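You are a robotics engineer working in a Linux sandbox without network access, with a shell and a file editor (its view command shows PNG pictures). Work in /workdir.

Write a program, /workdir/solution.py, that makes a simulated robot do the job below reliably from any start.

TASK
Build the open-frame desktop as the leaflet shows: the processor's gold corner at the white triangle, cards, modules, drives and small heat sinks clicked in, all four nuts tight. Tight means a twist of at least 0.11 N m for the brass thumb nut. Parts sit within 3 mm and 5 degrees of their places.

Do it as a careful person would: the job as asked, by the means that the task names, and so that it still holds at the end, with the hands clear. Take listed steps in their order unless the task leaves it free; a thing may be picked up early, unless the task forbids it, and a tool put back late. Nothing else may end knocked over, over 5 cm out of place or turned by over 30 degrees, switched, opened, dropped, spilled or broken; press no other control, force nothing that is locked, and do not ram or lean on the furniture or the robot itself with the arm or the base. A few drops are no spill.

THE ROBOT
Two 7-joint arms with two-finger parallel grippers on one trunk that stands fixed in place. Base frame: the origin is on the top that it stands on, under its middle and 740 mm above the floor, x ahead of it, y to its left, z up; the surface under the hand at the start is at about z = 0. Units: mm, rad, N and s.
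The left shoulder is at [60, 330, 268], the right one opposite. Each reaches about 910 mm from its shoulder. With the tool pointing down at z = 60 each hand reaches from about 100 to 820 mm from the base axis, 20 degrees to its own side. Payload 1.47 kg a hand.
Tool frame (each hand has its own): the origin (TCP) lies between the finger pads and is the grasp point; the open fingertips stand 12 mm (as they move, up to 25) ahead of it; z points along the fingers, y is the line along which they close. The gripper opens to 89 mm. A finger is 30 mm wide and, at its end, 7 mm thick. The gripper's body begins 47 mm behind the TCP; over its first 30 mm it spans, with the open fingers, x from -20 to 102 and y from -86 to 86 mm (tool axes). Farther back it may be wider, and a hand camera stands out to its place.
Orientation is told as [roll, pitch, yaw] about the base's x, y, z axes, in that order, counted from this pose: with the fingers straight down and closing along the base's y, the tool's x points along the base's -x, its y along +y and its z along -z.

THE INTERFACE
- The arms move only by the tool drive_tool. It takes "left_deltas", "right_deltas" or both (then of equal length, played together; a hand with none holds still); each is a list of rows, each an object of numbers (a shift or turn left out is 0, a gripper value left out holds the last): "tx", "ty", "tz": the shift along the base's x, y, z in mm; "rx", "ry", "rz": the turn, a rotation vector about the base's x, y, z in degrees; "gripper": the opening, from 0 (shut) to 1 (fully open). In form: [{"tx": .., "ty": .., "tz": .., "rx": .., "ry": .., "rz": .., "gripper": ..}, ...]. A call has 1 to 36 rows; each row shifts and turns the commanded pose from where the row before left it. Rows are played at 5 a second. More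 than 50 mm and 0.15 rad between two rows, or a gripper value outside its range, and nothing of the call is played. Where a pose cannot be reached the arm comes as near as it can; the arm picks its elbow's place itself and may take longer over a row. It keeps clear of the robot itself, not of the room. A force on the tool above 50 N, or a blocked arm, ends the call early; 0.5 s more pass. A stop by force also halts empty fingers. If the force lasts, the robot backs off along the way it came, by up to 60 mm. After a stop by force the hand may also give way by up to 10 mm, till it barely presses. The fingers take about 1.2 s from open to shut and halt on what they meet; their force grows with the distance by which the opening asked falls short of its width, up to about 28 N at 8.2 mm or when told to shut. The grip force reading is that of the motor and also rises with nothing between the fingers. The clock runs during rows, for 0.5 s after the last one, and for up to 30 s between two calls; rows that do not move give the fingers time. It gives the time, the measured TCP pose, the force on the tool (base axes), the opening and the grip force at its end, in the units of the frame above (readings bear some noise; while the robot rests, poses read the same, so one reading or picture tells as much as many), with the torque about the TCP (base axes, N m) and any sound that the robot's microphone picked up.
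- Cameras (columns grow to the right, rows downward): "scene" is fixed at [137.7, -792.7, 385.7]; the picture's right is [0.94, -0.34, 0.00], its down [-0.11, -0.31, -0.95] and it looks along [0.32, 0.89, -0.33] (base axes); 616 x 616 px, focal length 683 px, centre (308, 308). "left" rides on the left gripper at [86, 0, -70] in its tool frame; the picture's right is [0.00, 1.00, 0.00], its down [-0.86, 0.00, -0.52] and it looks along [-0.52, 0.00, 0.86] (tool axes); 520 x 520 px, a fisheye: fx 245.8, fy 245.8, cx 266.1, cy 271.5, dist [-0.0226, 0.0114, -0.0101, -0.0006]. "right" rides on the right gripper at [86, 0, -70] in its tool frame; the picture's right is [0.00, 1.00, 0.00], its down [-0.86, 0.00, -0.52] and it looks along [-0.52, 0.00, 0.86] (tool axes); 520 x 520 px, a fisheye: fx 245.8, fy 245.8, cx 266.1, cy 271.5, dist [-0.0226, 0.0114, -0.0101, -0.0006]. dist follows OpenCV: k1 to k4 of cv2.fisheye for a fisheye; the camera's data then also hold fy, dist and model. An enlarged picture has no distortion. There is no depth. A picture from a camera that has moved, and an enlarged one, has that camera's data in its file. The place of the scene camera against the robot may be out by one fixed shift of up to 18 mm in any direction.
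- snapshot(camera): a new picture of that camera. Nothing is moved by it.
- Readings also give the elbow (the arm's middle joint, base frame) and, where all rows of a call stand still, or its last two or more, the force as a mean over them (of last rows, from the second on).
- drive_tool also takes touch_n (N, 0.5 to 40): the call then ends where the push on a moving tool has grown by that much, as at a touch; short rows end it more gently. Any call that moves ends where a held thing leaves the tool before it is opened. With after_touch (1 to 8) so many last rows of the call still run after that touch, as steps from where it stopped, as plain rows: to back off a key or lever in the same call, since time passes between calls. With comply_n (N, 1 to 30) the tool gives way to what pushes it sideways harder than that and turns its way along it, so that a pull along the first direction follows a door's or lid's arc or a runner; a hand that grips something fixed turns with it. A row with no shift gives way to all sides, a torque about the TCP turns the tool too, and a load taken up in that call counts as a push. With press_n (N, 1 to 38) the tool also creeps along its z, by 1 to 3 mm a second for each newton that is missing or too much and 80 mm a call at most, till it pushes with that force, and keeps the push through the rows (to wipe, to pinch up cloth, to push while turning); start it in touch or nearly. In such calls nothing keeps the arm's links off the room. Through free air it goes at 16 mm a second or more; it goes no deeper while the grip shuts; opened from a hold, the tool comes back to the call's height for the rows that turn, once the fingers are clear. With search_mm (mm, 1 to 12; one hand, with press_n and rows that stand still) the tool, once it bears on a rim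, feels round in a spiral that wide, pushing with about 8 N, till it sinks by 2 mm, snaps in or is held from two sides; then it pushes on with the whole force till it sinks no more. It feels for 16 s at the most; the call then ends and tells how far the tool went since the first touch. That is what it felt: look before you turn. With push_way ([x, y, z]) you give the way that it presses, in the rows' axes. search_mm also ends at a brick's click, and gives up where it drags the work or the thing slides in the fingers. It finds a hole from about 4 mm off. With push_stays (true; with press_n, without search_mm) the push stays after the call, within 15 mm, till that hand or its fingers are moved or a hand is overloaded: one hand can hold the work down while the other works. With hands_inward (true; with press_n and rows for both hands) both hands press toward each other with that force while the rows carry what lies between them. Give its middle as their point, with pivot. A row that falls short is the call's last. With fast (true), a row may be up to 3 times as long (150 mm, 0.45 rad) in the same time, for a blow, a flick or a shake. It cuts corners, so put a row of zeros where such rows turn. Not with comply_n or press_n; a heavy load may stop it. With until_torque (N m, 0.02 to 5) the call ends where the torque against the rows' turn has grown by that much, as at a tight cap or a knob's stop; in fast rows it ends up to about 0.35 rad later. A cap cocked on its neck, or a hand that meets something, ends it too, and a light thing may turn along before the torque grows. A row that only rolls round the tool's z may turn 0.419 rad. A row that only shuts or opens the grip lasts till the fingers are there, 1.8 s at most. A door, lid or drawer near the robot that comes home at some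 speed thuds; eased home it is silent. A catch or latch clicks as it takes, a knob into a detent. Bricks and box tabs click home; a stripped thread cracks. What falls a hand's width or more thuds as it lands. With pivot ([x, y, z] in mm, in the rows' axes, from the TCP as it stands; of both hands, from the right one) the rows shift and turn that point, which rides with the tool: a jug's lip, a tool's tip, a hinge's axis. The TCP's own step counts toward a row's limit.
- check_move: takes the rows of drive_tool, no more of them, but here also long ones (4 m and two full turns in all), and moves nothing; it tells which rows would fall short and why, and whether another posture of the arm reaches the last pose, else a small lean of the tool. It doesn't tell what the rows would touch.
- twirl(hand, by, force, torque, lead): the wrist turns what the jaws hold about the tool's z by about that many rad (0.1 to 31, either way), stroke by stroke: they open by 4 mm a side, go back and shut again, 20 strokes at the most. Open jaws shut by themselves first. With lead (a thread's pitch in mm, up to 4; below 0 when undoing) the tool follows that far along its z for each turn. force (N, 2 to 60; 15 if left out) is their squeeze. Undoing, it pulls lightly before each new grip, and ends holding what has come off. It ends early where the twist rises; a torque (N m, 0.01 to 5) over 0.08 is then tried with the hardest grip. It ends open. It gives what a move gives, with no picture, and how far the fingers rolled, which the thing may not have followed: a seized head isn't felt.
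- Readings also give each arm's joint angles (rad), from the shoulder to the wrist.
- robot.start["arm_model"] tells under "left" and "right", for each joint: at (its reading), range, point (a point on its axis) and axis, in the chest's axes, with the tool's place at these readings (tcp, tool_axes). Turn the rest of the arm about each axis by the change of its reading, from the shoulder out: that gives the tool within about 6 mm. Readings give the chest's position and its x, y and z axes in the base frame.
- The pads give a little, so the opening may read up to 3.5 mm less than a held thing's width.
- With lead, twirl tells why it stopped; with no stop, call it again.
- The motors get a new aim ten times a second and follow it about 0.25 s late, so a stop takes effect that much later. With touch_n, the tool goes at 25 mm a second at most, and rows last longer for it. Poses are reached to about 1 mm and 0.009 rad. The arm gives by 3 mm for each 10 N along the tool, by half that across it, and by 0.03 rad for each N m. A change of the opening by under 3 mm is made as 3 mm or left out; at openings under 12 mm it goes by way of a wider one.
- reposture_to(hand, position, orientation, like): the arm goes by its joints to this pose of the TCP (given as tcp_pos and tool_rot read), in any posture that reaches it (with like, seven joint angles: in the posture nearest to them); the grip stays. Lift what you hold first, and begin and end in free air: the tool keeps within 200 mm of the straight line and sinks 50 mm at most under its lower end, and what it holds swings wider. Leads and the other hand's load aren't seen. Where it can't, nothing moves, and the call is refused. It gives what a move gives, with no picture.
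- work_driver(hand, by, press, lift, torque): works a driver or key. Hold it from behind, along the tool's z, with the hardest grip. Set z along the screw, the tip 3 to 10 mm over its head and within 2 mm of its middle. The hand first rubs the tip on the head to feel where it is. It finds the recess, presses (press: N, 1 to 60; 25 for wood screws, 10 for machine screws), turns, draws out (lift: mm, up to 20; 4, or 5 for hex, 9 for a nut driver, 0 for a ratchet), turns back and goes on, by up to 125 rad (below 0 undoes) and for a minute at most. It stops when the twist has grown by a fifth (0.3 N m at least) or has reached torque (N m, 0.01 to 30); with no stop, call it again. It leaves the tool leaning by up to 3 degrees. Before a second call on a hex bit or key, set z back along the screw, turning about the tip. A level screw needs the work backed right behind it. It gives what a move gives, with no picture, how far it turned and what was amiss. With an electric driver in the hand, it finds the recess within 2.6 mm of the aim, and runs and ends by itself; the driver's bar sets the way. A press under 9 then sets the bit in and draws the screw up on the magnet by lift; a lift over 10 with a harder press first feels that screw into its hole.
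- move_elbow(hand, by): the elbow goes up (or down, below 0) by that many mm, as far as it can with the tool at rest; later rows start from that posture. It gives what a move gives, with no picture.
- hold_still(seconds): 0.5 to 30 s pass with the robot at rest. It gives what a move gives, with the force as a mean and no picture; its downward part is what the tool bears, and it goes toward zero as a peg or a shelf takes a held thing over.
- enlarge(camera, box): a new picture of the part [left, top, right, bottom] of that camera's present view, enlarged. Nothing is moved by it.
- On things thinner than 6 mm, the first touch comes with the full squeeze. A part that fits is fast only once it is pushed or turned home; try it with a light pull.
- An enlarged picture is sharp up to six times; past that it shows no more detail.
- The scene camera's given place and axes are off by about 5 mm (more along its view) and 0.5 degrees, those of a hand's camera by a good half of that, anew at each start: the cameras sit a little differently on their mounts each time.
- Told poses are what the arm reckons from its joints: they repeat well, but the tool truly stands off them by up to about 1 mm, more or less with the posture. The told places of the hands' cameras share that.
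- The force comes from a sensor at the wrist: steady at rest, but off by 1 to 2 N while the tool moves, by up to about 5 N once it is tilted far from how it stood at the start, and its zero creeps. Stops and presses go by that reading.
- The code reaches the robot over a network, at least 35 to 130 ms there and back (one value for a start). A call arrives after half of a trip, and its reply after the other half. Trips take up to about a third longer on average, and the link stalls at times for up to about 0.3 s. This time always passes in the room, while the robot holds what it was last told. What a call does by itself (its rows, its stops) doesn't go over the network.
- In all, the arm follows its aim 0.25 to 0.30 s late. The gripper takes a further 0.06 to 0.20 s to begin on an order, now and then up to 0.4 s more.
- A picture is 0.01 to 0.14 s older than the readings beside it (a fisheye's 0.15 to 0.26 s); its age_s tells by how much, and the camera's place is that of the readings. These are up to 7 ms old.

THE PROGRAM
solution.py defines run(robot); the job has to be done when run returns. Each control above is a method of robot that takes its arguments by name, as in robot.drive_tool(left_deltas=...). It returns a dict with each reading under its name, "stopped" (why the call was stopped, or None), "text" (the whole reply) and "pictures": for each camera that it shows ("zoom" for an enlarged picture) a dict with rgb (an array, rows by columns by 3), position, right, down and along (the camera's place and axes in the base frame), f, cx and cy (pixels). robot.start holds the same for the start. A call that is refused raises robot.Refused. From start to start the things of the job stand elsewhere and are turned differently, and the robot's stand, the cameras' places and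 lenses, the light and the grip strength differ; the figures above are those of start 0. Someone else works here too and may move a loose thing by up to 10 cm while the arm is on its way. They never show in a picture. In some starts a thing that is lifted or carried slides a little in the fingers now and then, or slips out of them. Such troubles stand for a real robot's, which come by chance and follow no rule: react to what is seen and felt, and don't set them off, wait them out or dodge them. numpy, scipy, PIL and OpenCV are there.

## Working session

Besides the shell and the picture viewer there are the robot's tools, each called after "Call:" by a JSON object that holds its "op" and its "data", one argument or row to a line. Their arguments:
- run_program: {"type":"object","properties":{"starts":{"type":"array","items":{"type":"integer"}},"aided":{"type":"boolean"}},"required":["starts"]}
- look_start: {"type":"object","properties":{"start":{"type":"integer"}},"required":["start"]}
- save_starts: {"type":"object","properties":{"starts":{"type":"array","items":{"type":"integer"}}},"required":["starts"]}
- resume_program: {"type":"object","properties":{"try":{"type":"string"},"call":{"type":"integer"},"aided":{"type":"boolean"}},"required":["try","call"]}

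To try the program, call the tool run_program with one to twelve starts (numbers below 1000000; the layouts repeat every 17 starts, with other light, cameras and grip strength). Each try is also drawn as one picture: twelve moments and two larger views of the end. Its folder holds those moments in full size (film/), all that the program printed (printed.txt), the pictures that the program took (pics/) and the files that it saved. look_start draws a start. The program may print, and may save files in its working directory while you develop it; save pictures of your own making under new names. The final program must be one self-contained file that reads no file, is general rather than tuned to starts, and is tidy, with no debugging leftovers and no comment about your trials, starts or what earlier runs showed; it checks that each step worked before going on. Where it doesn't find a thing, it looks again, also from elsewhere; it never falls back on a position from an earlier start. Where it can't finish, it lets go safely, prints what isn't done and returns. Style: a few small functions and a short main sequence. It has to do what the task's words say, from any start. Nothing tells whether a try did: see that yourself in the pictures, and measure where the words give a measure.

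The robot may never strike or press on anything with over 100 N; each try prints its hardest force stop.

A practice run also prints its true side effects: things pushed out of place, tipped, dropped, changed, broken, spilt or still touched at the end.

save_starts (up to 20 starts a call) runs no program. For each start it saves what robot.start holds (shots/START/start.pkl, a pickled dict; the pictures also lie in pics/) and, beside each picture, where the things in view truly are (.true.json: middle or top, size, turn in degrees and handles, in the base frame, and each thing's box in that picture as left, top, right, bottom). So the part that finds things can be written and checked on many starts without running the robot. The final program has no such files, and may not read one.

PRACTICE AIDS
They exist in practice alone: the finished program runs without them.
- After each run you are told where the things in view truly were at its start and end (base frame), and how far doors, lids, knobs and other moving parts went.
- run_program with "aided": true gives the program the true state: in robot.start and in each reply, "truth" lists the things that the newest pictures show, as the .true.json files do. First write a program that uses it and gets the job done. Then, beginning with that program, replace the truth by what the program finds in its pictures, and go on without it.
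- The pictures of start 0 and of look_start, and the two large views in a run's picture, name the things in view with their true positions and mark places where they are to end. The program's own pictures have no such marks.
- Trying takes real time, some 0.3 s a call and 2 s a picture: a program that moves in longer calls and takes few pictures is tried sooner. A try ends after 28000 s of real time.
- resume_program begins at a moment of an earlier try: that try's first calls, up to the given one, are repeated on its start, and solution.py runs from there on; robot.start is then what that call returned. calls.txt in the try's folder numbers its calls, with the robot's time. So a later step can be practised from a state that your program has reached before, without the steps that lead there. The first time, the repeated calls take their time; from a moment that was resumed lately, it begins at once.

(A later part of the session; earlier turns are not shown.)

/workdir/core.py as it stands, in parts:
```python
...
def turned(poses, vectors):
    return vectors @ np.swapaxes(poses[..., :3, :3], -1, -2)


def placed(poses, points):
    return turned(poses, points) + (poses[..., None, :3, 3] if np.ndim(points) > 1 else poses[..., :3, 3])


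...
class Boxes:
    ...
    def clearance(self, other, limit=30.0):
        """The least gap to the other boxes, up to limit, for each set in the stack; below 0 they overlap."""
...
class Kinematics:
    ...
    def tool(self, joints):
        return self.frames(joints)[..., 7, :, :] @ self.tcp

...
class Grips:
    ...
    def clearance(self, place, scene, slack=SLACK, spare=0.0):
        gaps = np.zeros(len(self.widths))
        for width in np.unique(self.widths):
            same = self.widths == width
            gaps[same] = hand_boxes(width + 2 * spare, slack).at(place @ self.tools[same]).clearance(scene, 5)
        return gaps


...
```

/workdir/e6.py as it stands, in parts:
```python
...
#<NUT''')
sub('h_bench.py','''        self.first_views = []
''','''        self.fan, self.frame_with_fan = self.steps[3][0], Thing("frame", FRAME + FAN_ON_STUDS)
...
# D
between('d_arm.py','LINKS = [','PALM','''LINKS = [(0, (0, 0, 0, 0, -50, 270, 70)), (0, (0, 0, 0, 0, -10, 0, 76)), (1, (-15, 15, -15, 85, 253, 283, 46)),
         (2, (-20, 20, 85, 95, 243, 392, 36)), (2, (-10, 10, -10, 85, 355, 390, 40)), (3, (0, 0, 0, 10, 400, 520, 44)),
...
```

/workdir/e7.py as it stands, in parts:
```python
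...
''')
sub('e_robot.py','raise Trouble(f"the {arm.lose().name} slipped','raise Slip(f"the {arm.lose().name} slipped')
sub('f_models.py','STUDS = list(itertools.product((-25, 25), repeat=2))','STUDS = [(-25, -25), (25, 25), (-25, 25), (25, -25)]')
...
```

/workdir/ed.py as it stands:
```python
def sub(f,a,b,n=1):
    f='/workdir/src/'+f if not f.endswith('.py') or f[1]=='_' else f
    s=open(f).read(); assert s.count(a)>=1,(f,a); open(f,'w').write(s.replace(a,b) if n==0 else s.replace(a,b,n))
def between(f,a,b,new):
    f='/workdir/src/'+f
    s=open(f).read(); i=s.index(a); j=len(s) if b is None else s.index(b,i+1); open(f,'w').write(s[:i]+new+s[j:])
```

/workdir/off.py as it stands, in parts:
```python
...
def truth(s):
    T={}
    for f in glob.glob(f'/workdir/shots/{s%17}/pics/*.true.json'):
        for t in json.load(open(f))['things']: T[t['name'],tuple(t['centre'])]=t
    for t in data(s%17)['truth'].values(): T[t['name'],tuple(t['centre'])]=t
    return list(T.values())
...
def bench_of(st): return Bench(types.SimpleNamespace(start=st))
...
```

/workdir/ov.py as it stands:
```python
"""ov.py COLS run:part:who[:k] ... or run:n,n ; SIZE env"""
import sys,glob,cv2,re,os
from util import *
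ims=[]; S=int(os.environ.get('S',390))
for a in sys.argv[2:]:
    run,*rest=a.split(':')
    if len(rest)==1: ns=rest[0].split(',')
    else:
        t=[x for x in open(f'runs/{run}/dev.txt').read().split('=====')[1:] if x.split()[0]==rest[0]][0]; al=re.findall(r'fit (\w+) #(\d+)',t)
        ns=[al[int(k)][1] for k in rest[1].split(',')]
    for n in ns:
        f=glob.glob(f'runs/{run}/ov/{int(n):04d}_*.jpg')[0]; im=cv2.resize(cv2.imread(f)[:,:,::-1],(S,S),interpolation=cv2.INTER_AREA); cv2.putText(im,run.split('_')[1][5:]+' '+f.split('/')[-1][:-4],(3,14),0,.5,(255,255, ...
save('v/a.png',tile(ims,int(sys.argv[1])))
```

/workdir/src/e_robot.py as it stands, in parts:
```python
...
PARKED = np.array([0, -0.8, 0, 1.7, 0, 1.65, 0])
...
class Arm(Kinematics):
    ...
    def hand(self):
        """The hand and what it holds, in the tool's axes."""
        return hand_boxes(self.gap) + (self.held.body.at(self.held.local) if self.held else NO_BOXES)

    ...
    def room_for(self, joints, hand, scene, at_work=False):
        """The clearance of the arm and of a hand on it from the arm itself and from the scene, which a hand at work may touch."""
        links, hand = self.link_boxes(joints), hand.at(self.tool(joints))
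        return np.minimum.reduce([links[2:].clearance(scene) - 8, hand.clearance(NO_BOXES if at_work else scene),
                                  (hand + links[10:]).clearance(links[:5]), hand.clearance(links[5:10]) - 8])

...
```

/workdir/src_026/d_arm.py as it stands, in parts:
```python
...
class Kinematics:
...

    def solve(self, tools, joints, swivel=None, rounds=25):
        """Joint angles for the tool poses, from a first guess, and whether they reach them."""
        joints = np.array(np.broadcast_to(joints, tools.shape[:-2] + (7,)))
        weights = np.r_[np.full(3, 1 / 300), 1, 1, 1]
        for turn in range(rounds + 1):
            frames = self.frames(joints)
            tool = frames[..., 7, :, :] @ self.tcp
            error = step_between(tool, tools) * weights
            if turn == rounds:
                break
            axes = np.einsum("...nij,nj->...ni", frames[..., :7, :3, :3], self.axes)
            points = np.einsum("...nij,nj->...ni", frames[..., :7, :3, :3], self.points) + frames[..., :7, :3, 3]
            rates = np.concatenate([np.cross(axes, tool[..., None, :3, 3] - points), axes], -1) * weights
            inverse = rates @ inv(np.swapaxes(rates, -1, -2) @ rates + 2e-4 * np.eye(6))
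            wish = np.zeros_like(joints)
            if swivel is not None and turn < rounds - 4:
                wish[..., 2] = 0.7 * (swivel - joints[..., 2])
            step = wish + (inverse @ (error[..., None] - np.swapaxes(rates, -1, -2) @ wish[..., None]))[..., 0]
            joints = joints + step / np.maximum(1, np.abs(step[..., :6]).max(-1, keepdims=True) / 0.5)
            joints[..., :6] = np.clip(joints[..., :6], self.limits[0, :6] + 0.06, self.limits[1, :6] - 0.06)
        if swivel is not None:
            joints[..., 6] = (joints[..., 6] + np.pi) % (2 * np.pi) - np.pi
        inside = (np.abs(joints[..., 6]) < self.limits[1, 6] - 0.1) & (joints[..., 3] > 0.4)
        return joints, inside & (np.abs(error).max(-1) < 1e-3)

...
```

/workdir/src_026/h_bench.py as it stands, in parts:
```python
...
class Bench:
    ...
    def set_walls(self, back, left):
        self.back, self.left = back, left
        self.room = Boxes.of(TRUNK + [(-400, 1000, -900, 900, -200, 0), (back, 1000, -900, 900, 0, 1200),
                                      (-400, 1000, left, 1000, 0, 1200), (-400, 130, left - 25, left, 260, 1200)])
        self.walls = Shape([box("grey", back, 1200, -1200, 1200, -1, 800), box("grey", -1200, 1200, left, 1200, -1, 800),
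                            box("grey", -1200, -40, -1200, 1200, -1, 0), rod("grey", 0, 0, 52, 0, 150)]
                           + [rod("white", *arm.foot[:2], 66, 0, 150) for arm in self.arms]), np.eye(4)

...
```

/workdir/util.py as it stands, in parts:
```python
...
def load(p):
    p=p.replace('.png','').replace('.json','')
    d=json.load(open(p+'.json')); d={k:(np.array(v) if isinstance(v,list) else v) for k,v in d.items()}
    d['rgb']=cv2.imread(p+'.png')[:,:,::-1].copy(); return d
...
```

```bash
cd /workdir; cat > e8.py <<'E'
import sys; sys.path.insert(0,'/workdir')
from ed import *
sub('d_arm.py','''    def solve(self''','''    def outreach(self, joints):
        """How far the wrist stands out ahead of the shoulder. Where that is little, the robot picks postures of its own."""
        frames = self.frames(joints)
        ahead = np.cross(turned(frames[..., 3:4, :, :], self.axes[3:4])[..., 0, :], Z)
        return ((placed(frames[..., 5, :, :], self.points[5]) - self.foot) * ahead).sum(-1)

    def solve(self''')
sub('e_robot.py','''hand.clearance(links[5:10]) - 8])''','''hand.clearance(links[5:10]) - 8,
                                  self.outreach(joints) - 55])''')
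sub('h_bench.py','(-400, 130, left - 25, left, 260, 1200)','(-400, 1000, left - 25, left, 260, 1200)')
E
python3 e8.py; python3 build.py; cat > t37.py <<'E'
from off import *
b=bench_of(pickle.load(open('runs/028_start2/start.pkl','rb')))
for a in b.arms: print(a.outreach(np.array([PARKED,[0.61,-1.478,0,2.723,-0.071,1.322,-2.928],[-0.36,-1.7,0,2.91,0.22,1.16,1.58],[0.67,-0.37,0.16,2.81,0.09,0.7,-0.83],[.5,.8,1.1,1.5,0,1,0]])),a.outreach(PARKED), a.room_for(PARKED,a.hand(),b.room))
E
OMP_NUM_THREADS=1 python3 t37.py; cat t7.py
```

```text
from off import *
import time,sys
def g(p,place,grip): t=place@grip.tools[0]; return 'w%.0f l%.0f'%(grip.widths[0],np.arccos(-t[2,2].clip(-1,1))/DEG)
def found(s):
    B,_=surveyed(s)
    for p,l in zip(B.parts,pickle.load(open(f'data/found{s}.pkl','rb'))): p.local=l
    back,right=B.back,B.racks[0].outline()[:,1].min(); B.unknown=Boxes.of([(back-260,back,-900,right-8,0,60),(back-145,back,-900,right-130,0,260)])
    return B
if __name__=='__main__':
  cache={}
  for s in map(int,sys.argv[2:]):
    B=found(s); o=[]; t00=time.time()
    for p in [p for step in B.steps for p in sorted(step,key=lambda p:is_blocked(B,p))]:
        if p.name in cache: p.grips=cache[p.name]
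        if p.local is not None and (sys.argv[1]=='all' or any(k in p.name for k in sys.argv[1].split(','))):
            t0=time.time(); cache[p.name]=G=p.grips; d=''
            try:
                arm,ch=choose(B,p,[(a,at_pick(B,a,p,G)[0]) for a in B.arms]); grip=ch[0]; d=arm.side[0].upper()+g(p,p.place,grip)+' c%.1f'%grip.costs[0]
                while len(ch)>1:
                    arm.held=p; p.base=arm; p.local=inv(grip.tools[0]); meeting(B,arm,p,ch[1]); arm.held=None; arm=arm.other; arm.held=p; p.base=arm; p.local=inv(ch[1].tools[0])
                    ch[1].costs[:]=0; arm,ch=choose(B,p,[(arm,ch[1])]); grip=ch[0]; d+='>'+arm.side[0].upper()+'w%.0f'%grip.widths[0]
                    if len(d)>40: break
                c,seat,_=at_seat(B,arm,p,grip); d+=' %s c%.1f'%(g(p,seat[0],grip).split()[1],c[0])
            except Trouble as e: d+='FAIL '+str(e)[:12]
            for a in B.arms: a.held=None
            o.append('%s[%s]'%(p.name.split()[-1 if 'nut' in p.name or 'cooler' in p.name else 0][:3],d))
        p.put(B.frame.place@p.seats[0],B.frame)
    print(s,*o,'%.0fs'%(time.time()-t00),flush=True)Traceback (most recent call last):
  File "/workdir/t37.py", line 3, in <module>
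    for a in b.arms: print(a.outreach(np.array([PARKED,[0.61,-1.478,0,2.723,-0.071,1.322,-2.928],[-0.36,-1.7,0,2.91,0.22,1.16,1.58],[0.67,-0.37,0.16,2.81,0.09,0.7,-0.83],[.5,.8,1.1,1.5,0,1,0]])),a.outreach(PARKED), a.room_for(PARKED,a.hand(),b.room))
                                                                                                                                                                                                                       ~~~~~~~~~~^^^^^^^^^^^^^^^^^^^^^^^^
  File "/workdir/core.py", line 919, in room_for
    return np.minimum.reduce([links[2:].clearance(scene) - 8, hand.clearance(NO_BOXES if at_work else scene),
           ~~~~~~~~~~~~~~~~~^^^^^^^^^^^^^^^^^^^^^^^^^^^^^^^^^^^^^^^^^^^^^^^^^^^^^^^^^^^^^^^^^^^^^^^^^^^^^^^^^
                              (hand + links[10:]).clearance(links[:5]), hand.clearance(links[5:10]) - 8,
                              ^^^^^^^^^^^^^^^^^^^^^^^^^^^^^^^^^^^^^^^^^^^^^^^^^^^^^^^^^^^^^^^^^^^^^^^^^^
                              self.outreach(joints) - 55])
                              ^^^^^^^^^^^^^^^^^^^^^^^^^^^^
ValueError: setting an array element with a sequence. The requested array has an inhomogeneous shape after 1 dimensions. The detected shape was (5,) + inhomogeneous part.
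```

```bash
cd /workdir; python3 - <<'E'
import sys; sys.path.insert(0,'/workdir')
from ed import *
sub('d_arm.py','''        ahead = np.cross(turned(frames[..., 3:4, :, :], self.axes[3:4])[..., 0, :], Z)
''','''        ahead = np.cross(turned(frames[..., 3, :, :], self.axes[3]), Z)
''')
E
python3 build.py; OMP_NUM_THREADS=1 python3 t37.py
```

```text
[ 46.54401734  12.75485653  -4.29420698 223.20852803 399.24118846] 46.54401734061176 -8.45598265938824
[ 46.56791719  12.84757102  -4.18537772 223.19300576 399.17969675] 46.5679171891541 -8.432082810845898
```

```bash
cd /workdir; cat > t37.py <<'E'
from off import *
b=bench_of(pickle.load(open('runs/028_start2/start.pkl','rb'))); a=b.arms[0]
for j2,j4,j6 in ((-.8,1.7,1.65),(-.7,1.7,1.65),(-.65,1.6,1.75),(-.6,1.5,1.8),(-.6,1.5,1.9),(-.55,1.45,1.9),(-.65,1.6,1.85)):
    j=np.array([0,j2,0,j4,0,j6,0]); print(j2,j4,j6,np.round(a.tool(j)[:3,3]),np.round(a.outreach(j)),np.round(a.room_for(j,a.hand(),b.room)),np.round(a.tool(j)[:3,2],2))
E
OMP_NUM_THREADS=1 python3 t37.py
```

```text
-0.8 1.7 1.65 [307. 330. 621.] 47.0 -8.0 [ 0.56  0.   -0.83]
-0.7 1.7 1.65 [341. 330. 594.] 98.0 22.0 [ 0.47  0.   -0.88]
-0.65 1.6 1.75 [332. 330. 604.] 98.0 22.0 [ 0.43  0.   -0.9 ]
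-0.6 1.5 1.8 [332. 330. 622.] 98.0 22.0 [ 0.43  0.   -0.9 ]
-0.6 1.5 1.9 [312. 330. 606.] 98.0 22.0 [ 0.33  0.   -0.94]
-0.55 1.45 1.9 [326. 330. 612.] 112.0 22.0 [ 0.33  0.   -0.94]
-0.65 1.6 1.85 [312. 330. 588.] 98.0 22.0 [ 0.33  0.   -0.94]
```

```bash
cd /workdir; sed -i 's/^PARKED = .*/PARKED = np.array([0, -0.6, 0, 1.5, 0, 1.8, 0])/' src/e_robot.py; python3 build.py; export OMP_NUM_THREADS=1 OPENBLAS_NUM_THREADS=1; (python3 t7.py all 0 1 2 3 4 5 6 7 8 > t7a.txt 2>&1 &) ; (python3 t7.py all 9 10 11 12 13 14 15 16 > t7b.txt 2>&1 &) ; python3 lg.py 026_start70 17 -v | cut -c1-210 | head -64
```

```text
## 026_start70
 17 teal disk drive
STATE 17 call 1098 real 3616 cpu 342
search teal disk drive r22 q0.47 at [548.2,-298.3,60.9] up [0.0,0.0,1.0] err [0.2,-0.3,-0.1] (0.5s)
choose teal disk drive right [(11.6,[0.0,0.0,101.0],[0.0,0.0,-1.0],1.3)] (0.1s)
  1105 t2447 drive r 1x{gripper: 0.22} {} -> [508.5,-269.3,236.5] F [-0.4,-0.2,0.1] g 19.9 
  fit take #1108 q0.42 d [-0.27,1.14,0.01] [0.1,0.1,0.0] f728 err [-0.1,0.9,-0.1]
  1109 t2453 drive r 2x{ty: 0.97,tz: -19.99,rx: 0.11,ry: 0.13,rz: 0.03} {} -> [547.6,-297.3,153.6] F [-0.4,0.1,0.4] g 19.9 
  1110 t2456 drive r 12x{ty: 0.09,tz: -45.0} {touch_n: 5} -> [547.9,-296.9,109.1] F [-0.1,0.2,0.4] g 19.9 
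  1111 t2458 drive r 1x{gripper: 0.0} {} -> [548.0,-296.9,109.1] F [-0.2,0.2,0.8] g 11.5 
  1112 t2459 drive r 5x{tx: 0.11,ty: 0.32,tz: 22.27,rx: -0.1,ry: -0.14,rz: 0.09} {touch_n: np.float64(5.66296754418938)} -> [547.6,-296.7,131.5] F [-0.3,0.2,-0.9] g 11.5 
  1113 t2461 drive r 3x{tz: 38.0} {} -> [547.1,-296.5,169.6] F [-0.1,0.1,-0.5] g 11.5 
  fit check_hold #1115 q0.34 d [-0.57,-0.06,-0.82] [0.0,-0.7,-0.2] f431 err [0.3,2.2,1.0]
choose teal disk drive right [(12.5,[0.0,0.0,100.0],[0.01,0.0,-1.0],0.0)] (0.0s)
  fit check_hold #1118 q0.22 d [-0.15,0.25,-0.37] [-0.1,-0.3,0.0] f428 err [0.5,-1.6,0.7]
  fit check_frame #1120 q0.32 d [-0.14,-0.17,0.68] [0.1,-0.2,0.1] f914 err 
  1121 t2473 drive r 7x{tx: -0.44,ty: -0.36,tz: -31.82,rx: 0.37,ry: -0.07,rz: 0.04} {touch_n: 4} -> [389.0,8.9,147.2] F [-0.2,0.1,-0.8] g 11.5 
  fit check_hold #1123 q0.20 d [-0.11,-0.21,-0.15] [0.0,-0.3,0.0] f429 err [0.1,-1.1,1.7]
  fit check_frame #1125 q0.29 d [-0.04,0.18,0.31] [-0.4,0.1,0.0] f799 err 
  1126 t2478 drive r 3x{tx: 0.32,ty: 0.64,tz: -4.01,rx: -0.05,ry: 0.11,rz: -0.05} {touch_n: 4} -> [388.9,9.2,142.7] F [-0.1,0.0,-0.8] g 11.5 
HEIGHT feel [0.6,-0.2,23.2]
  1127 t2479 drive r 13x{tz: -31.18} {touch_n: 4} -> [389.4,9.7,140.7] F [-0.3,-0.1,0.5] g 11.5 {'stopped': ' touch'}
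HEIGHT feel [0.0,0.3,21.2]
  1128 t2497 drive r 5x{} {press_n: 10,push_way: [0,0,-1],search_mm: 2.5} -> [389.2,7.8,137.7] F [0.1,-1.8,7.1] g 11.5 {'the right tool went since the first touch': [-0.8,-2.0,-2.8]}
     TEXT right joints allow a turn about the tool's z of: [3.84,-2.269] | the right tool went since the first touch: [-0.8,-2.0,-2.8] | hardest press of base,trunk or arm so far: 51 N | stops so 
HEIGHT feel [1.4,0.1,18.2]
  1129 t2498 drive r 11x{tz: -26.18} {touch_n: 4} -> [388.6,7.5,138.0] F [0.7,-0.9,1.1] g 11.5 {'stopped': ' touch'}
HEIGHT feel [1.9,-0.1,18.5]
  1130 t2502 drive r 20x{} {press_n: 12,push_way: [0,0,-1],pivot: [0.836574362316469,1.953829435847597,-98.65259921107514]} -> [389.1,7.5,137.7] F [0.7,-3.7,10.1] g 11.5 
HEIGHT feel [1.2,0.2,18.2]
  1131 t2504 drive r 11x{tz: -26.18} {touch_n: 4} -> [388.6,8.0,137.8] F [1.0,-0.4,0.9] g 11.5 {'stopped': ' touch'}
HEIGHT feel [1.2,-0.4,18.3]
  1132 t2508 drive r 20x{} {press_n: 12,push_way: [0,0,-1],pivot: [0.836574362316469,1.453829435847597,-98.45259921107515]} -> [389.0,8.0,137.7] F [0.4,-2.9,8.2] g 11.5 
HEIGHT feel [1.0,0.0,18.2]
  1133 t2509 drive r 11x{tz: -26.18} {touch_n: 4} -> [388.4,7.6,137.6] F [1.4,0.2,0.0] g 11.5 {'stopped': ' touch'}
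HEIGHT feel [1.1,-0.1,18.1]
  1134 t2527 drive r 5x{} {press_n: 10,push_way: [0,0,-1],search_mm: 4} -> [387.1,9.6,134.6] F [1.1,-1.8,6.7] g 11.5 {'the right tool went since the first touch': [-0.9,1.8,-3.0]}
     TEXT right joints allow a turn about the tool's z of: [3.84,-2.269] | the right tool went since the first touch: [-0.9,1.8,-3.0] | hardest press of base,trunk or arm so far: 51 N | stops so f
HEIGHT feel [-0.4,-1.6,15.1]
  1135 t2528 drive r 10x{tz: -23.08} {touch_n: 4} -> [386.9,8.4,134.3] F [2.2,0.0,-0.2] g 11.5 {'stopped': ' touch'}
HEIGHT feel [0.6,-1.1,14.8]
  1136 t2532 drive r 20x{} {press_n: 12,push_way: [0,0,-1],pivot: [2.5365743623165145,1.0538294358475966,-94.95259921107515]} -> [388.0,9.3,134.6] F [0.9,-4.3,10.8] g 11.5 
HEIGHT feel [0.1,-0.7,15.1]
  1137 t2534 drive r 10x{tz: -23.08} {touch_n: 4} -> [387.2,9.1,134.4] F [2.3,-0.6,0.3] g 11.5 {'stopped': ' touch'}
HEIGHT feel [0.3,-1.2,14.9]
HEIGHT feel [0.3,-1.2,14.9]
HEIGHT feel [0.3,-1.2,14.9]
  1138 t2536 drive r 8x{tz: 45.62} {} -> [384.8,9.3,180.1] F [0.0,0.1,-0.8] g 11.5 
SAY teal disk drive: the teal disk drive does not go in
  fit check_hold #1140 q0.21 d [0.26,0.44,-0.66] [0.1,1.5,0.4] f426 err [-0.7,-5.5,-0.3]
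choose teal disk drive right [(12.5,[1.0,0.0,99.0],[0.0,0.0,-1.0],0.0)] (0.0s)
  fit check_hold #1143 q0.21 d [0.38,-0.27,-0.69] [-0.1,0.8,-0.1] f421 err [-0.6,-5.3,-0.3]
  fit check_frame #1145 q0.31 d [0.05,-0.04,-0.42] [-0.1,-0.1,0.0] f901 err 
  1146 t2545 drive r 7x{tx: 0.28,ty: 0.42,tz: -32.81,rx: -0.95,ry: 0.04,rz: -0.06} {touch_n: 4} -> [388.8,11.5,146.0] F [-0.2,0.0,-0.6] g 11.5 
  fit check_hold #1148 q0.19 d [0.03,-0.2,-0.55] [0.1,-0.2,0.2] f420 err [-0.2,-4.7,0.5]
  fit check_frame #1150 q0.28 d [-0.19,-0.27,-0.38] [-0.1,0.0,0.0] f779 err 
  1151 t2551 drive r 4x{tx: -0.03,ty: -0.31,tz: -5.69,rx: 0.11,ry: -0.07,rz: 0.2} {touch_n: 4} -> [389.0,11.6,141.0] F [-0.2,0.2,-0.7] g 11.5 
HEIGHT feel [-0.7,-0.5,23.7]
  1152 t2552 drive r 14x{tz: -31.66} {touch_n: 4} -> [389.2,11.3,136.2] F [-0.5,-0.1,0.6] g 11.5 {'stopped': ' touch'}
HEIGHT feel [-0.6,-0.3,18.9]
  1153 t2569 drive r 5x{} {press_n: 10,push_way: [0,0,-1],search_mm: 2.5} -> [389.0,15.5,135.4] F [0.4,-4.8,8.7] g 11.5 {'the right tool went since the first touch': [-0.7,4.0,-0.8]}
     TEXT right joints allow a turn about the tool's z of: [3.84,-2.269] | the right tool went since the first touch: [-0.7,4.0,-0.8] | hardest press of base,trunk or arm so far: 51 N | stops so f
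HEIGHT feel [-5.2,-0.3,18.1]
  1154 t2570 drive r 11x{tz: -26.06} {touch_n: 4} -> [389.1,15.6,135.4] F [1.2,-1.5,0.9] g 11.5 {'stopped': ' touch'}
```

```bash
cd /workdir; S=420 python3 ov.py 3 026_start70:1115,1118,1123,1140,1143,1148; python3 lg.py 026_start75 17 -v | cut -c1-170 | grep -E "fit|HEIGHT|choose|SAY" | head -24; for s in 63 64 65 66 67 68 71 72 76; do python3 lg.py 026_start$s 16 17 18 -v | grep -E "check_hold" | awk '{printf "%s %s | ", $4, $NF}'; echo; done
```

```text
choose teal disk drive right [(11.6,[0.0,0.0,101.0],[0.0,0.0,-1.0],1.3)] (0.3s)
  fit take #1305 q0.59 d [-0.99,0.17,0.03] [0.3,0.2,-0.1] f712 err [-0.7,-0.5,0.2]
  fit check_hold #1312 q0.37 d [-0.38,-0.77,-0.05] [-0.5,0.5,0.6] f407 err [-0.1,-0.4,-0.2]
choose teal disk drive right [(12.5,[-1.0,1.0,101.0],[0.01,-0.01,-1.0],0.0)] (0.0s)
  fit check_hold #1315 q0.26 d [0.38,-0.1,1.75] [0.2,-0.9,0.2] f405 err [-1.2,0.1,1.7]
  fit check_frame #1317 q0.42 d [0.34,0.11,0.31] [0.1,-0.3,0.0] f876 err 
  fit check_hold #1320 q0.22 d [0.22,-0.2,1.19] [0.0,0.5,0.1] f420 err [-0.8,0.2,1.7]
  fit check_frame #1322 q0.41 d [-0.55,0.23,0.13] [0.1,0.2,0.0] f779 err 
HEIGHT feel [0.3,0.9,23.9]
HEIGHT feel [0.4,0.5,18.0]
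HEIGHT feel [8.7,0.1,3.1]
HEIGHT feel [8.9,0.2,3.1]
HEIGHT feel [8.9,0.2,3.1]
HEIGHT feel [8.9,0.2,3.1]
SAY teal disk drive: the teal disk drive does not go in
  fit check_hold #1329 q0.34 d [11.63,0.09,12.79] [0.5,1.6,-0.6] f422 err [-1.6,1.6,-2.3]
choose teal disk drive right [(13.0,[10.0,1.0,117.0],[0.03,0.0,-1.0],0.0)] (0.0s)
  fit check_hold #1332 q0.34 d [0.31,-0.02,0.01] [0.3,0.1,-0.2] f478 err [-1.5,1.0,-3.0]
  fit check_frame #1334 q0.46 d [0.59,-0.39,0.08] [0.1,-0.2,0.0] f868 err 
  fit check_hold #1337 q0.30 d [1.11,-0.75,0.71] [0.8,0.5,-0.3] f480 err [-1.5,2.3,-3.0]
  fit check_frame #1339 q0.39 d [-0.04,0.22,-0.1] [0.1,0.1,-0.1] f770 err 
HEIGHT feel [-0.1,0.0,23.1]
HEIGHT feel [-1.1,0.7,19.1]
HEIGHT feel [0.3,-2.3,13.5]
q0.37 [-0.3,0.2,-0.8] | q0.32 [0.3,0.3,-0.8] | q0.31 [0.2,-0.3,-1.2] | q0.42 [-0.9,-0.7,-0.5] | q0.44 [-0.7,0.2,-0.7] | q0.41 [-0.6,0.2,-0.8] | q0.34 [-0.1,-0.5,-0.4] | q0.38 [-0.6,0.3,-0.3] | q0.40 [0.0,-0.3,-0.8] | 
q0.39 [0.6,0.4,-1.4] | q0.26 [-0.1,0.2,-0.6] | q0.28 [-0.4,0.6,-1.4] | q0.39 [-0.3,1.5,-1.0] | q0.29 [0.3,-0.6,-2.1] | q0.34 [0.2,0.3,-1.3] | q0.43 [-0.6,0.2,-0.3] | q0.35 [-0.3,0.3,-0.3] | q0.34 [0.0,0.6,-1.4] | 
q0.25 [0.1,0.5,3.3] | q0.13 [-0.2,-0.4,4.4] | q0.12 [0.4,0.0,4.0] | q0.44 [0.8,0.8,0.2] | q0.24 [0.3,-0.7,-0.9] | q0.21 [0.1,0.4,-0.6] | q0.37 [-0.1,-0.1,0.6] | q0.22 [0.0,0.5,0.4] | q0.21 [-0.1,0.7,-0.2] | 
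q0.40 [0.3,0.7,0.5] | q0.24 [-0.4,0.1,1.5] | q0.20 [0.4,-0.3,1.1] | q0.41 [0.2,0.5,1.1] | q0.30 [-0.5,-1.1,1.2] | q0.25 [-1.3,-0.3,1.5] | q0.33 [0.2,-0.2,1.2] | q0.26 [-0.5,-0.7,1.2] | q0.24 [-1.2,-0.3,0.7] | 
q0.34 [0.0,-1.8,-0.1] | q0.25 [0.9,-1.2,-0.1] | q0.27 [0.6,-0.5,-0.7] | q0.33 [0.9,-0.3,-0.3] | q0.20 [0.7,-0.3,0.5] | q0.22 [0.5,-0.8,0.0] | q0.35 [0.3,-1.8,0.5] | q0.29 [0.3,-0.5,-0.3] | q0.24 [0.6,-1.1,-0.5] | 
q0.27 [-0.4,-1.8,1.5] | q0.20 [0.3,-1.7,0.7] | q0.21 [0.1,-1.1,-0.5] | q0.23 [-0.4,-1.0,0.9] | q0.23 [0.5,-2.2,2.1] | q0.18 [0.0,-2.0,2.3] | q0.38 [0.4,0.2,0.2] | q0.23 [-0.5,-1.4,2.7] | q0.18 [0.3,-2.5,2.8] | 
q0.37 [0.5,0.8,-0.7] | q0.23 [0.4,-0.3,-0.7] | q0.21 [0.0,0.3,-0.3] | q0.42 [0.1,0.2,-0.4] | q0.18 [0.2,0.0,-1.2] | q0.18 [0.4,-0.1,-0.8] | q0.43 [-0.1,1.0,-0.6] | q0.25 [1.3,0.0,-1.0] | q0.21 [0.4,-0.7,-1.3] | 
q0.32 [-0.4,-0.7,-1.2] | q0.29 [-1.1,-1.4,-0.5] | q0.24 [-0.9,-1.5,-0.7] | q0.33 [-1.1,-0.7,0.0] | q0.25 [-0.1,-0.6,0.7] | q0.22 [-0.9,-1.4,0.1] | q0.30 [-0.3,-1.1,-0.3] | q0.22 [-0.9,-0.4,-0.7] | q0.18 [-0.3,-1.4,-0.3] | 
q0.38 [0.0,0.2,-0.8] | q0.36 [0.7,0.5,-1.3] | q0.35 [0.8,-0.2,-0.2] | q0.32 [0.1,-0.1,1.6] | q0.20 [-0.1,-1.0,0.9] | q0.18 [0.0,-0.8,-0.3] | q0.36 [-0.4,-1.5,-1.2] | q0.29 [0.0,-1.1,-0.2] | q0.26 [0.3,-1.4,-1.3] | 
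```

View /workdir/v/a.png

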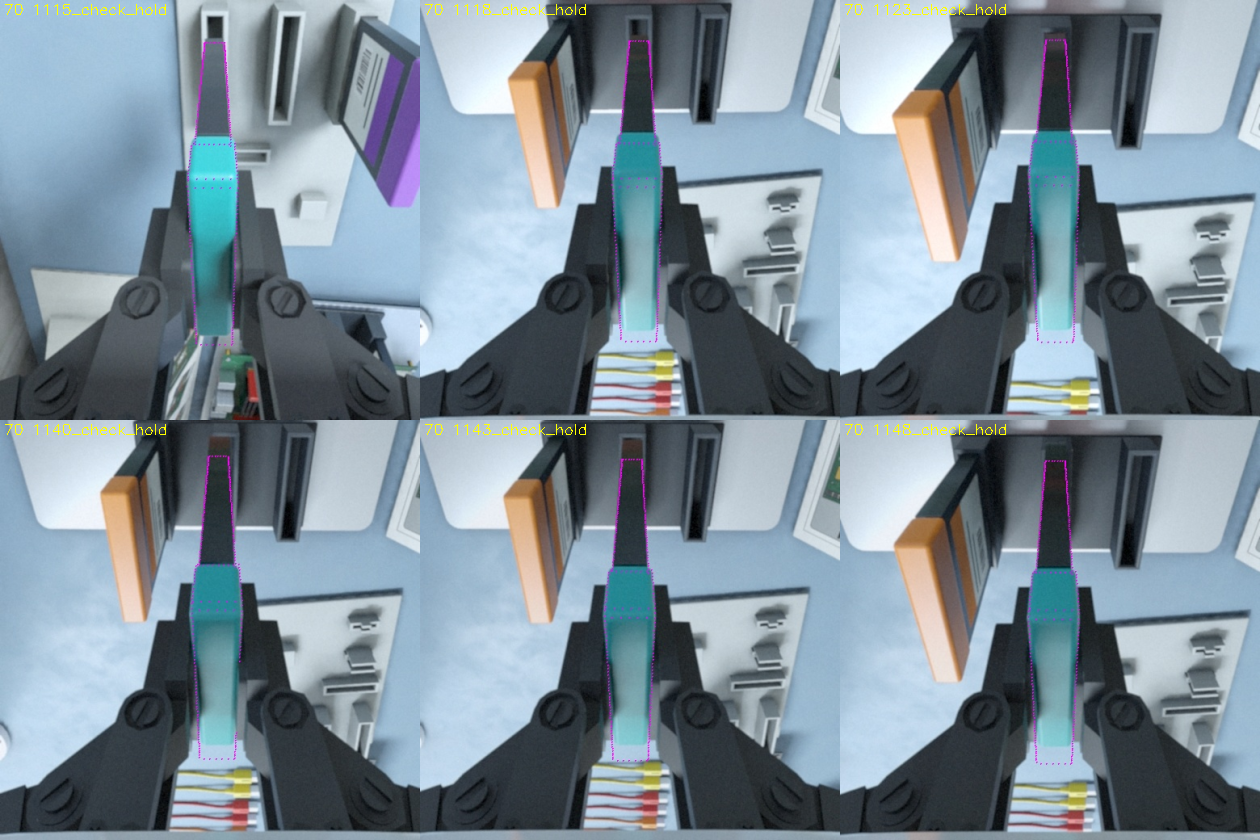

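```bash
cd /workdir; f(){ python3 lg.py 026_start$1 $2 -v | grep check_hold | awk '{printf "%s,", substr($3,2)}' | cut -d, -f$3; }; S=420 python3 ov.py 3 026_start63:$(f 63 17 1),$(f 63 17 3) 026_start65:$(f 65 16 1) 026_start68:$(f 68 18 1),$(f 68 18 3) 026_start75:1315; sed -n '/^def fit/,/^def table_edge/p' src/c_vision.py | head -150
```

```text
def fit(shape, guess, views, spread, others=(), axes=np.eye(4), mount_spread=np.zeros(6), finest=0.0, stretch=0.0):
    """Lays the shape's edges on those in the views. Gives its pose and how well it fits, from 0 to 1.

    spread tells how far the guess may be out, along and about the given axes, and stretch how far its size may be, as a share.
    Each view may be a little out too; with a mount_spread the mount that the views share is corrected in place.
    """
    others, basis = list(others), np.kron(np.eye(2), axes[:3, :3]) * spread
    centred, mount = guess @ pose(shape.middle), views[0].mount.copy()
    slack = 0.0015 if len(views) > 1 else 0
    views = [copy.copy(view) for view in views]
    told = [view.told for view in views]
    zooms = [stretch * placed(inv(view.camera), centred[:3, 3]) for view in views]

    def arranged(state):
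        if np.any(mount_spread):
            views[0].mount[:] = mount @ nudged(np.eye(4), state[6:12] * mount_spread)
        for view, was, zoom, slip in zip(views, told, zooms, state[12:].reshape(-1, 3)):
            view.told = was @ pose(slip[2] * zoom, np.r_[slip[:2] * slack, 0])
        return nudged(centred, basis @ state[:6]) @ pose(-shape.middle)

    state, support = np.zeros(12 + 3 * len(views)), 0
    grain = (np.max(spread[:3]) + np.max(spread[3:]) * shape.radius / 2 + np.max(mount_spread)) / 6
    pixel = min(np.linalg.norm(centred[:3, 3] - view.camera[:3, 3]) / view.lens["f"] for view in views)
    finest = max(finest, 0.6 * pixel, 0.12)
    grains = np.geomspace(max(grain, finest), finest, 2 + int(np.log2(max(grain / finest, 1))))
    for grain in grains:
        place, traces, rates = arranged(state), [], []
        for k, view in enumerate(views):
            found = trace(view, shape, place, others, grain, 250 if grain > finest else 700)
            if found is not None:
                local = placed(inv(view.camera), found.points)
                slopes = np.stack([pixels_of(view.lens, local + 0.01 * axis) - pixels_of(view.lens, local) for axis in np.eye(3)], 1)
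                slopes = 100 * (slopes * found.across[:, None]).sum(2)
                outer, of_camera = turned(view.camera, slopes), -np.c_[slopes, np.cross(local, slopes)]
                rate = np.zeros((len(local), len(state)))
                rate[:, :6] = np.c_[outer, np.cross(found.points - placed(place, shape.middle), outer)] @ basis
                rate[:, 6:12] = of_camera * mount_spread
                rate[:, 12 + 3 * k:15 + 3 * k] = np.c_[of_camera[:, 3:5] * slack, of_camera[:, :3] @ zooms[k]]
                traces.append(found)
                rates.append(rate)
        if sum(found.weights.sum() for found in traces) < 8:
            return guess, 0.0
        change, support = align(np.vstack(rates), traces, state, 300 if grain > finest else 0)
        state += change
    place = arranged(state)
    return place, support * colour_match(shape, place, views, others)


def refit(fitted, guess, spread, wide, rivals=()):
    """A fit within spread of the guess, unless one within wide of it, or of a rival guess, is far better."""
    near = best = fitted(guess, spread)
    for starts, gain in (([guess], 1.3), (rivals, 1.7)):
        if len(starts):
            far = fitted(best_of(fitted(start, wide) for start in starts)[0], spread)
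            best = best_of([best, far]) if far[1] > gain * max(near[1], 0.12) + 0.03 else best
    return best


def clue_maps(view, shape, known, under):
    """Half-size maps of how much each pixel speaks for the ground, for each of the shape's colours and, last, for an edge."""
    rgb = cv2.pyrDown(view.rgb).astype(np.float32) * view.gains
    (depth, taken), (ground_depth, ground) = view.layers(known), view.layers(under)
    taken, ground = (taken >= 0) & (depth <= ground_depth), ground.clip(0)
    slope = np.linalg.norm(np.concatenate(np.gradient(np.log(rgb + 40), axis=(0, 1)), 2), axis=2)
    bare = np.maximum(likeness(rgb, 0), likeness(rgb, ground)) ** 0.4 / (1 + (cv2.blur(slope, (3, 3)) / 0.12) ** 4)
    maps = np.zeros((len(PALETTE) + 1,) + rgb.shape[:2], np.float32)
    for colour in set(shape.colours):
        like = likeness(rgb, colour) ** 0.5
        maps[colour] = np.clip(np.log((like + 0.02) / (like.mean() + 0.05)), -1.5, 1.5) + 0.5 - bare
        maps[colour][cv2.dilate(np.uint8(ground == colour), np.ones((3, 3))) > 0] *= 0.3
    edges = slope ** 2 / (slope ** 2 + 0.15 ** 2)
    maps[-1] = cv2.GaussianBlur(edges, (0, 0), 1) - 0.5 * cv2.GaussianBlur(edges, (0, 0), 6)
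    maps = np.minimum(maps, maps * view.novelty)
    maps[0] = np.maximum(bare, 1 - view.novelty) - 0.8
    taken[[0, -1]] = taken[:, [0, -1]] = True
    maps[:, taken] = 0
    return maps


def clue_points(shape, rest):
    """Points on the faces that show in a rest, on the ground round it and on the edges; their normals, and their maps."""
    def open_above(points):
        above = placed(inv(rest), 1e4 * Z)
        return shape.cast(above, unit(points - above))[0] > np.linalg.norm(points - above, axis=1) - 1

    (points, faces), edges = shape.skin, RNG.permutation(shape.edges[0])[:400]
    odds = open_above(points + 2 * shape.normals[faces]) * (0.25 + turned(rest, shape.normals[faces])[:, 2].clip(0))
    odds /= np.sqrt(np.bincount(shape.colours[faces], odds) + 1)[shape.colours[faces]]
    shown, edges = RNG.choice(len(faces), 110, p=odds / odds.sum()), edges[open_above(edges)][:60]
    corners, outward = placed(rest, shape.corners), ring(0, 1, 32)
    sides = ConvexHull(corners[:, :2] - corners[:, :2].mean(0)).equations
    rates = outward[:, :2] @ sides[:, :2].T / (6 - sides[:, 2])
    halo = np.r_[corners[:, :2].mean(0), corners[:, 2].min()] + outward / rates.max(1)[:, None]
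    facing = unit(np.c_[sides[rates.argmax(1), :2], np.full(32, 0.2)])
    return (np.vstack([points[shown], placed(inv(rest), halo), edges]).astype(np.float32),
            np.vstack([shape.normals[faces[shown]], turned(inv(rest), facing)]),
            np.r_[shape.colours[faces[shown]], np.zeros(32, int), np.full(len(edges), -1)])


def clue_scores(shape, points, normals, layers, places, views, maps):
    """A quick, rough measure of how well the shape fits the views at each of many places."""
    scores, counts = np.zeros(len(places)), np.zeros(len(places))
    for view, layer_maps in zip(views, maps):
        shown = view.shows(placed(places, shape.middle), 20)
        in_camera = (inv(view.camera) @ places[shown]).astype(np.float32)
        pixels = np.clip(pixels_of(view.lens, placed(in_camera, points)) / 2 + 0.5, 0, layer_maps.shape[1] - 1).astype(int)
        clues = layer_maps[layers, pixels[..., 1], pixels[..., 0]]
        sight = np.einsum("nji,nj->ni", in_camera[:, :3, :3], unit(in_camera[:, :3, 3]))
        facing = np.maximum(0, -sight @ normals.T)
        for group, weight in ((np.flatnonzero(layers > 0), 1), (np.flatnonzero(layers == 0), 2)):
            scores[shown] += weight * (clues[:, group] * facing[:, group]).sum(1) / (facing[:, group].sum(1) + len(group) / 40)
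        scores[shown] += 3 * clues[:, layers < 0].mean(1)
        counts += shown
    return scores / (counts + 0.1)


def freshness(shape, places, views):
    """For each place, how much of the shape's edges would lie where the views that show it best have changed."""
    shares = np.full((len(views) + 1,) + places.shape[:-2], 0.15)
    points = placed(places, shape.edges[0][::1 + len(shape.edges[0]) // 80])
    for k, view in enumerate(views):
        columns, rows = np.moveaxis(np.clip(view.pixels(points) / 2, 0, len(view.novelty) - 1).astype(int), -1, 0)
        shares[k] = (view.novelty[rows, columns] * view.shows(points)).mean(-1)
    return np.sort(shares, 0)[-2:].mean(0)


def likely_spots(shape, layers, views, maps, height, around, radius, count):
    """Many spots near around, most of them where the views show the shape's colours and edges at the height for that spot."""
    shares = np.r_[np.bincount(layers[layers > 0], minlength=len(PALETTE)) / (layers > 0).sum(), 2]
    spots = RNG.uniform(-radius, radius, (5 * count, 2)) + around[:2]
    spots, odds = np.c_[spots, height(spots)], np.full(len(spots), 1e-6)
    for view, layer_maps in zip(views, maps):
        size = 1 + shape.radius * view.lens["f"] / view.camera[2, 3] / 6
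        likely = cv2.GaussianBlur(np.maximum(np.tensordot(shares, np.maximum(layer_maps, -0.3), 1), 0), (0, 0), size)
        shown = view.shows(spots)
        columns, rows = (view.pixels(spots[shown]) / 2).astype(int).T
        odds[shown] = np.maximum(odds[shown], likely[rows, columns] ** 2)
    return spots[RNG.choice(len(spots), count, p=odds / odds.sum()), :2]


def relief_of(things, around, radius):
    """A function that gives the height of the things over points near around."""
    steps, eye = np.arange(-radius, radius, 3.0), np.r_[around[:2], 1e5]
    sight = np.stack(np.meshgrid(steps, steps, -eye[2], indexing="ij"), -1).reshape(-1, 3)
    depths = np.min([shape.cast(placed(inv(place), eye), unit(sight) @ place[:3, :3])[0] for shape, place in things], 0)
    heights = np.maximum(0, np.linalg.norm(sight, axis=1) - depths).reshape(len(steps), -1)

    def relief(points):
        cells = np.clip((points[..., :2] - around[:2] + radius) / 3 + 0.5, 0, len(steps) - 1).astype(int)
        return heights[cells[..., 0], cells[..., 1]]
```

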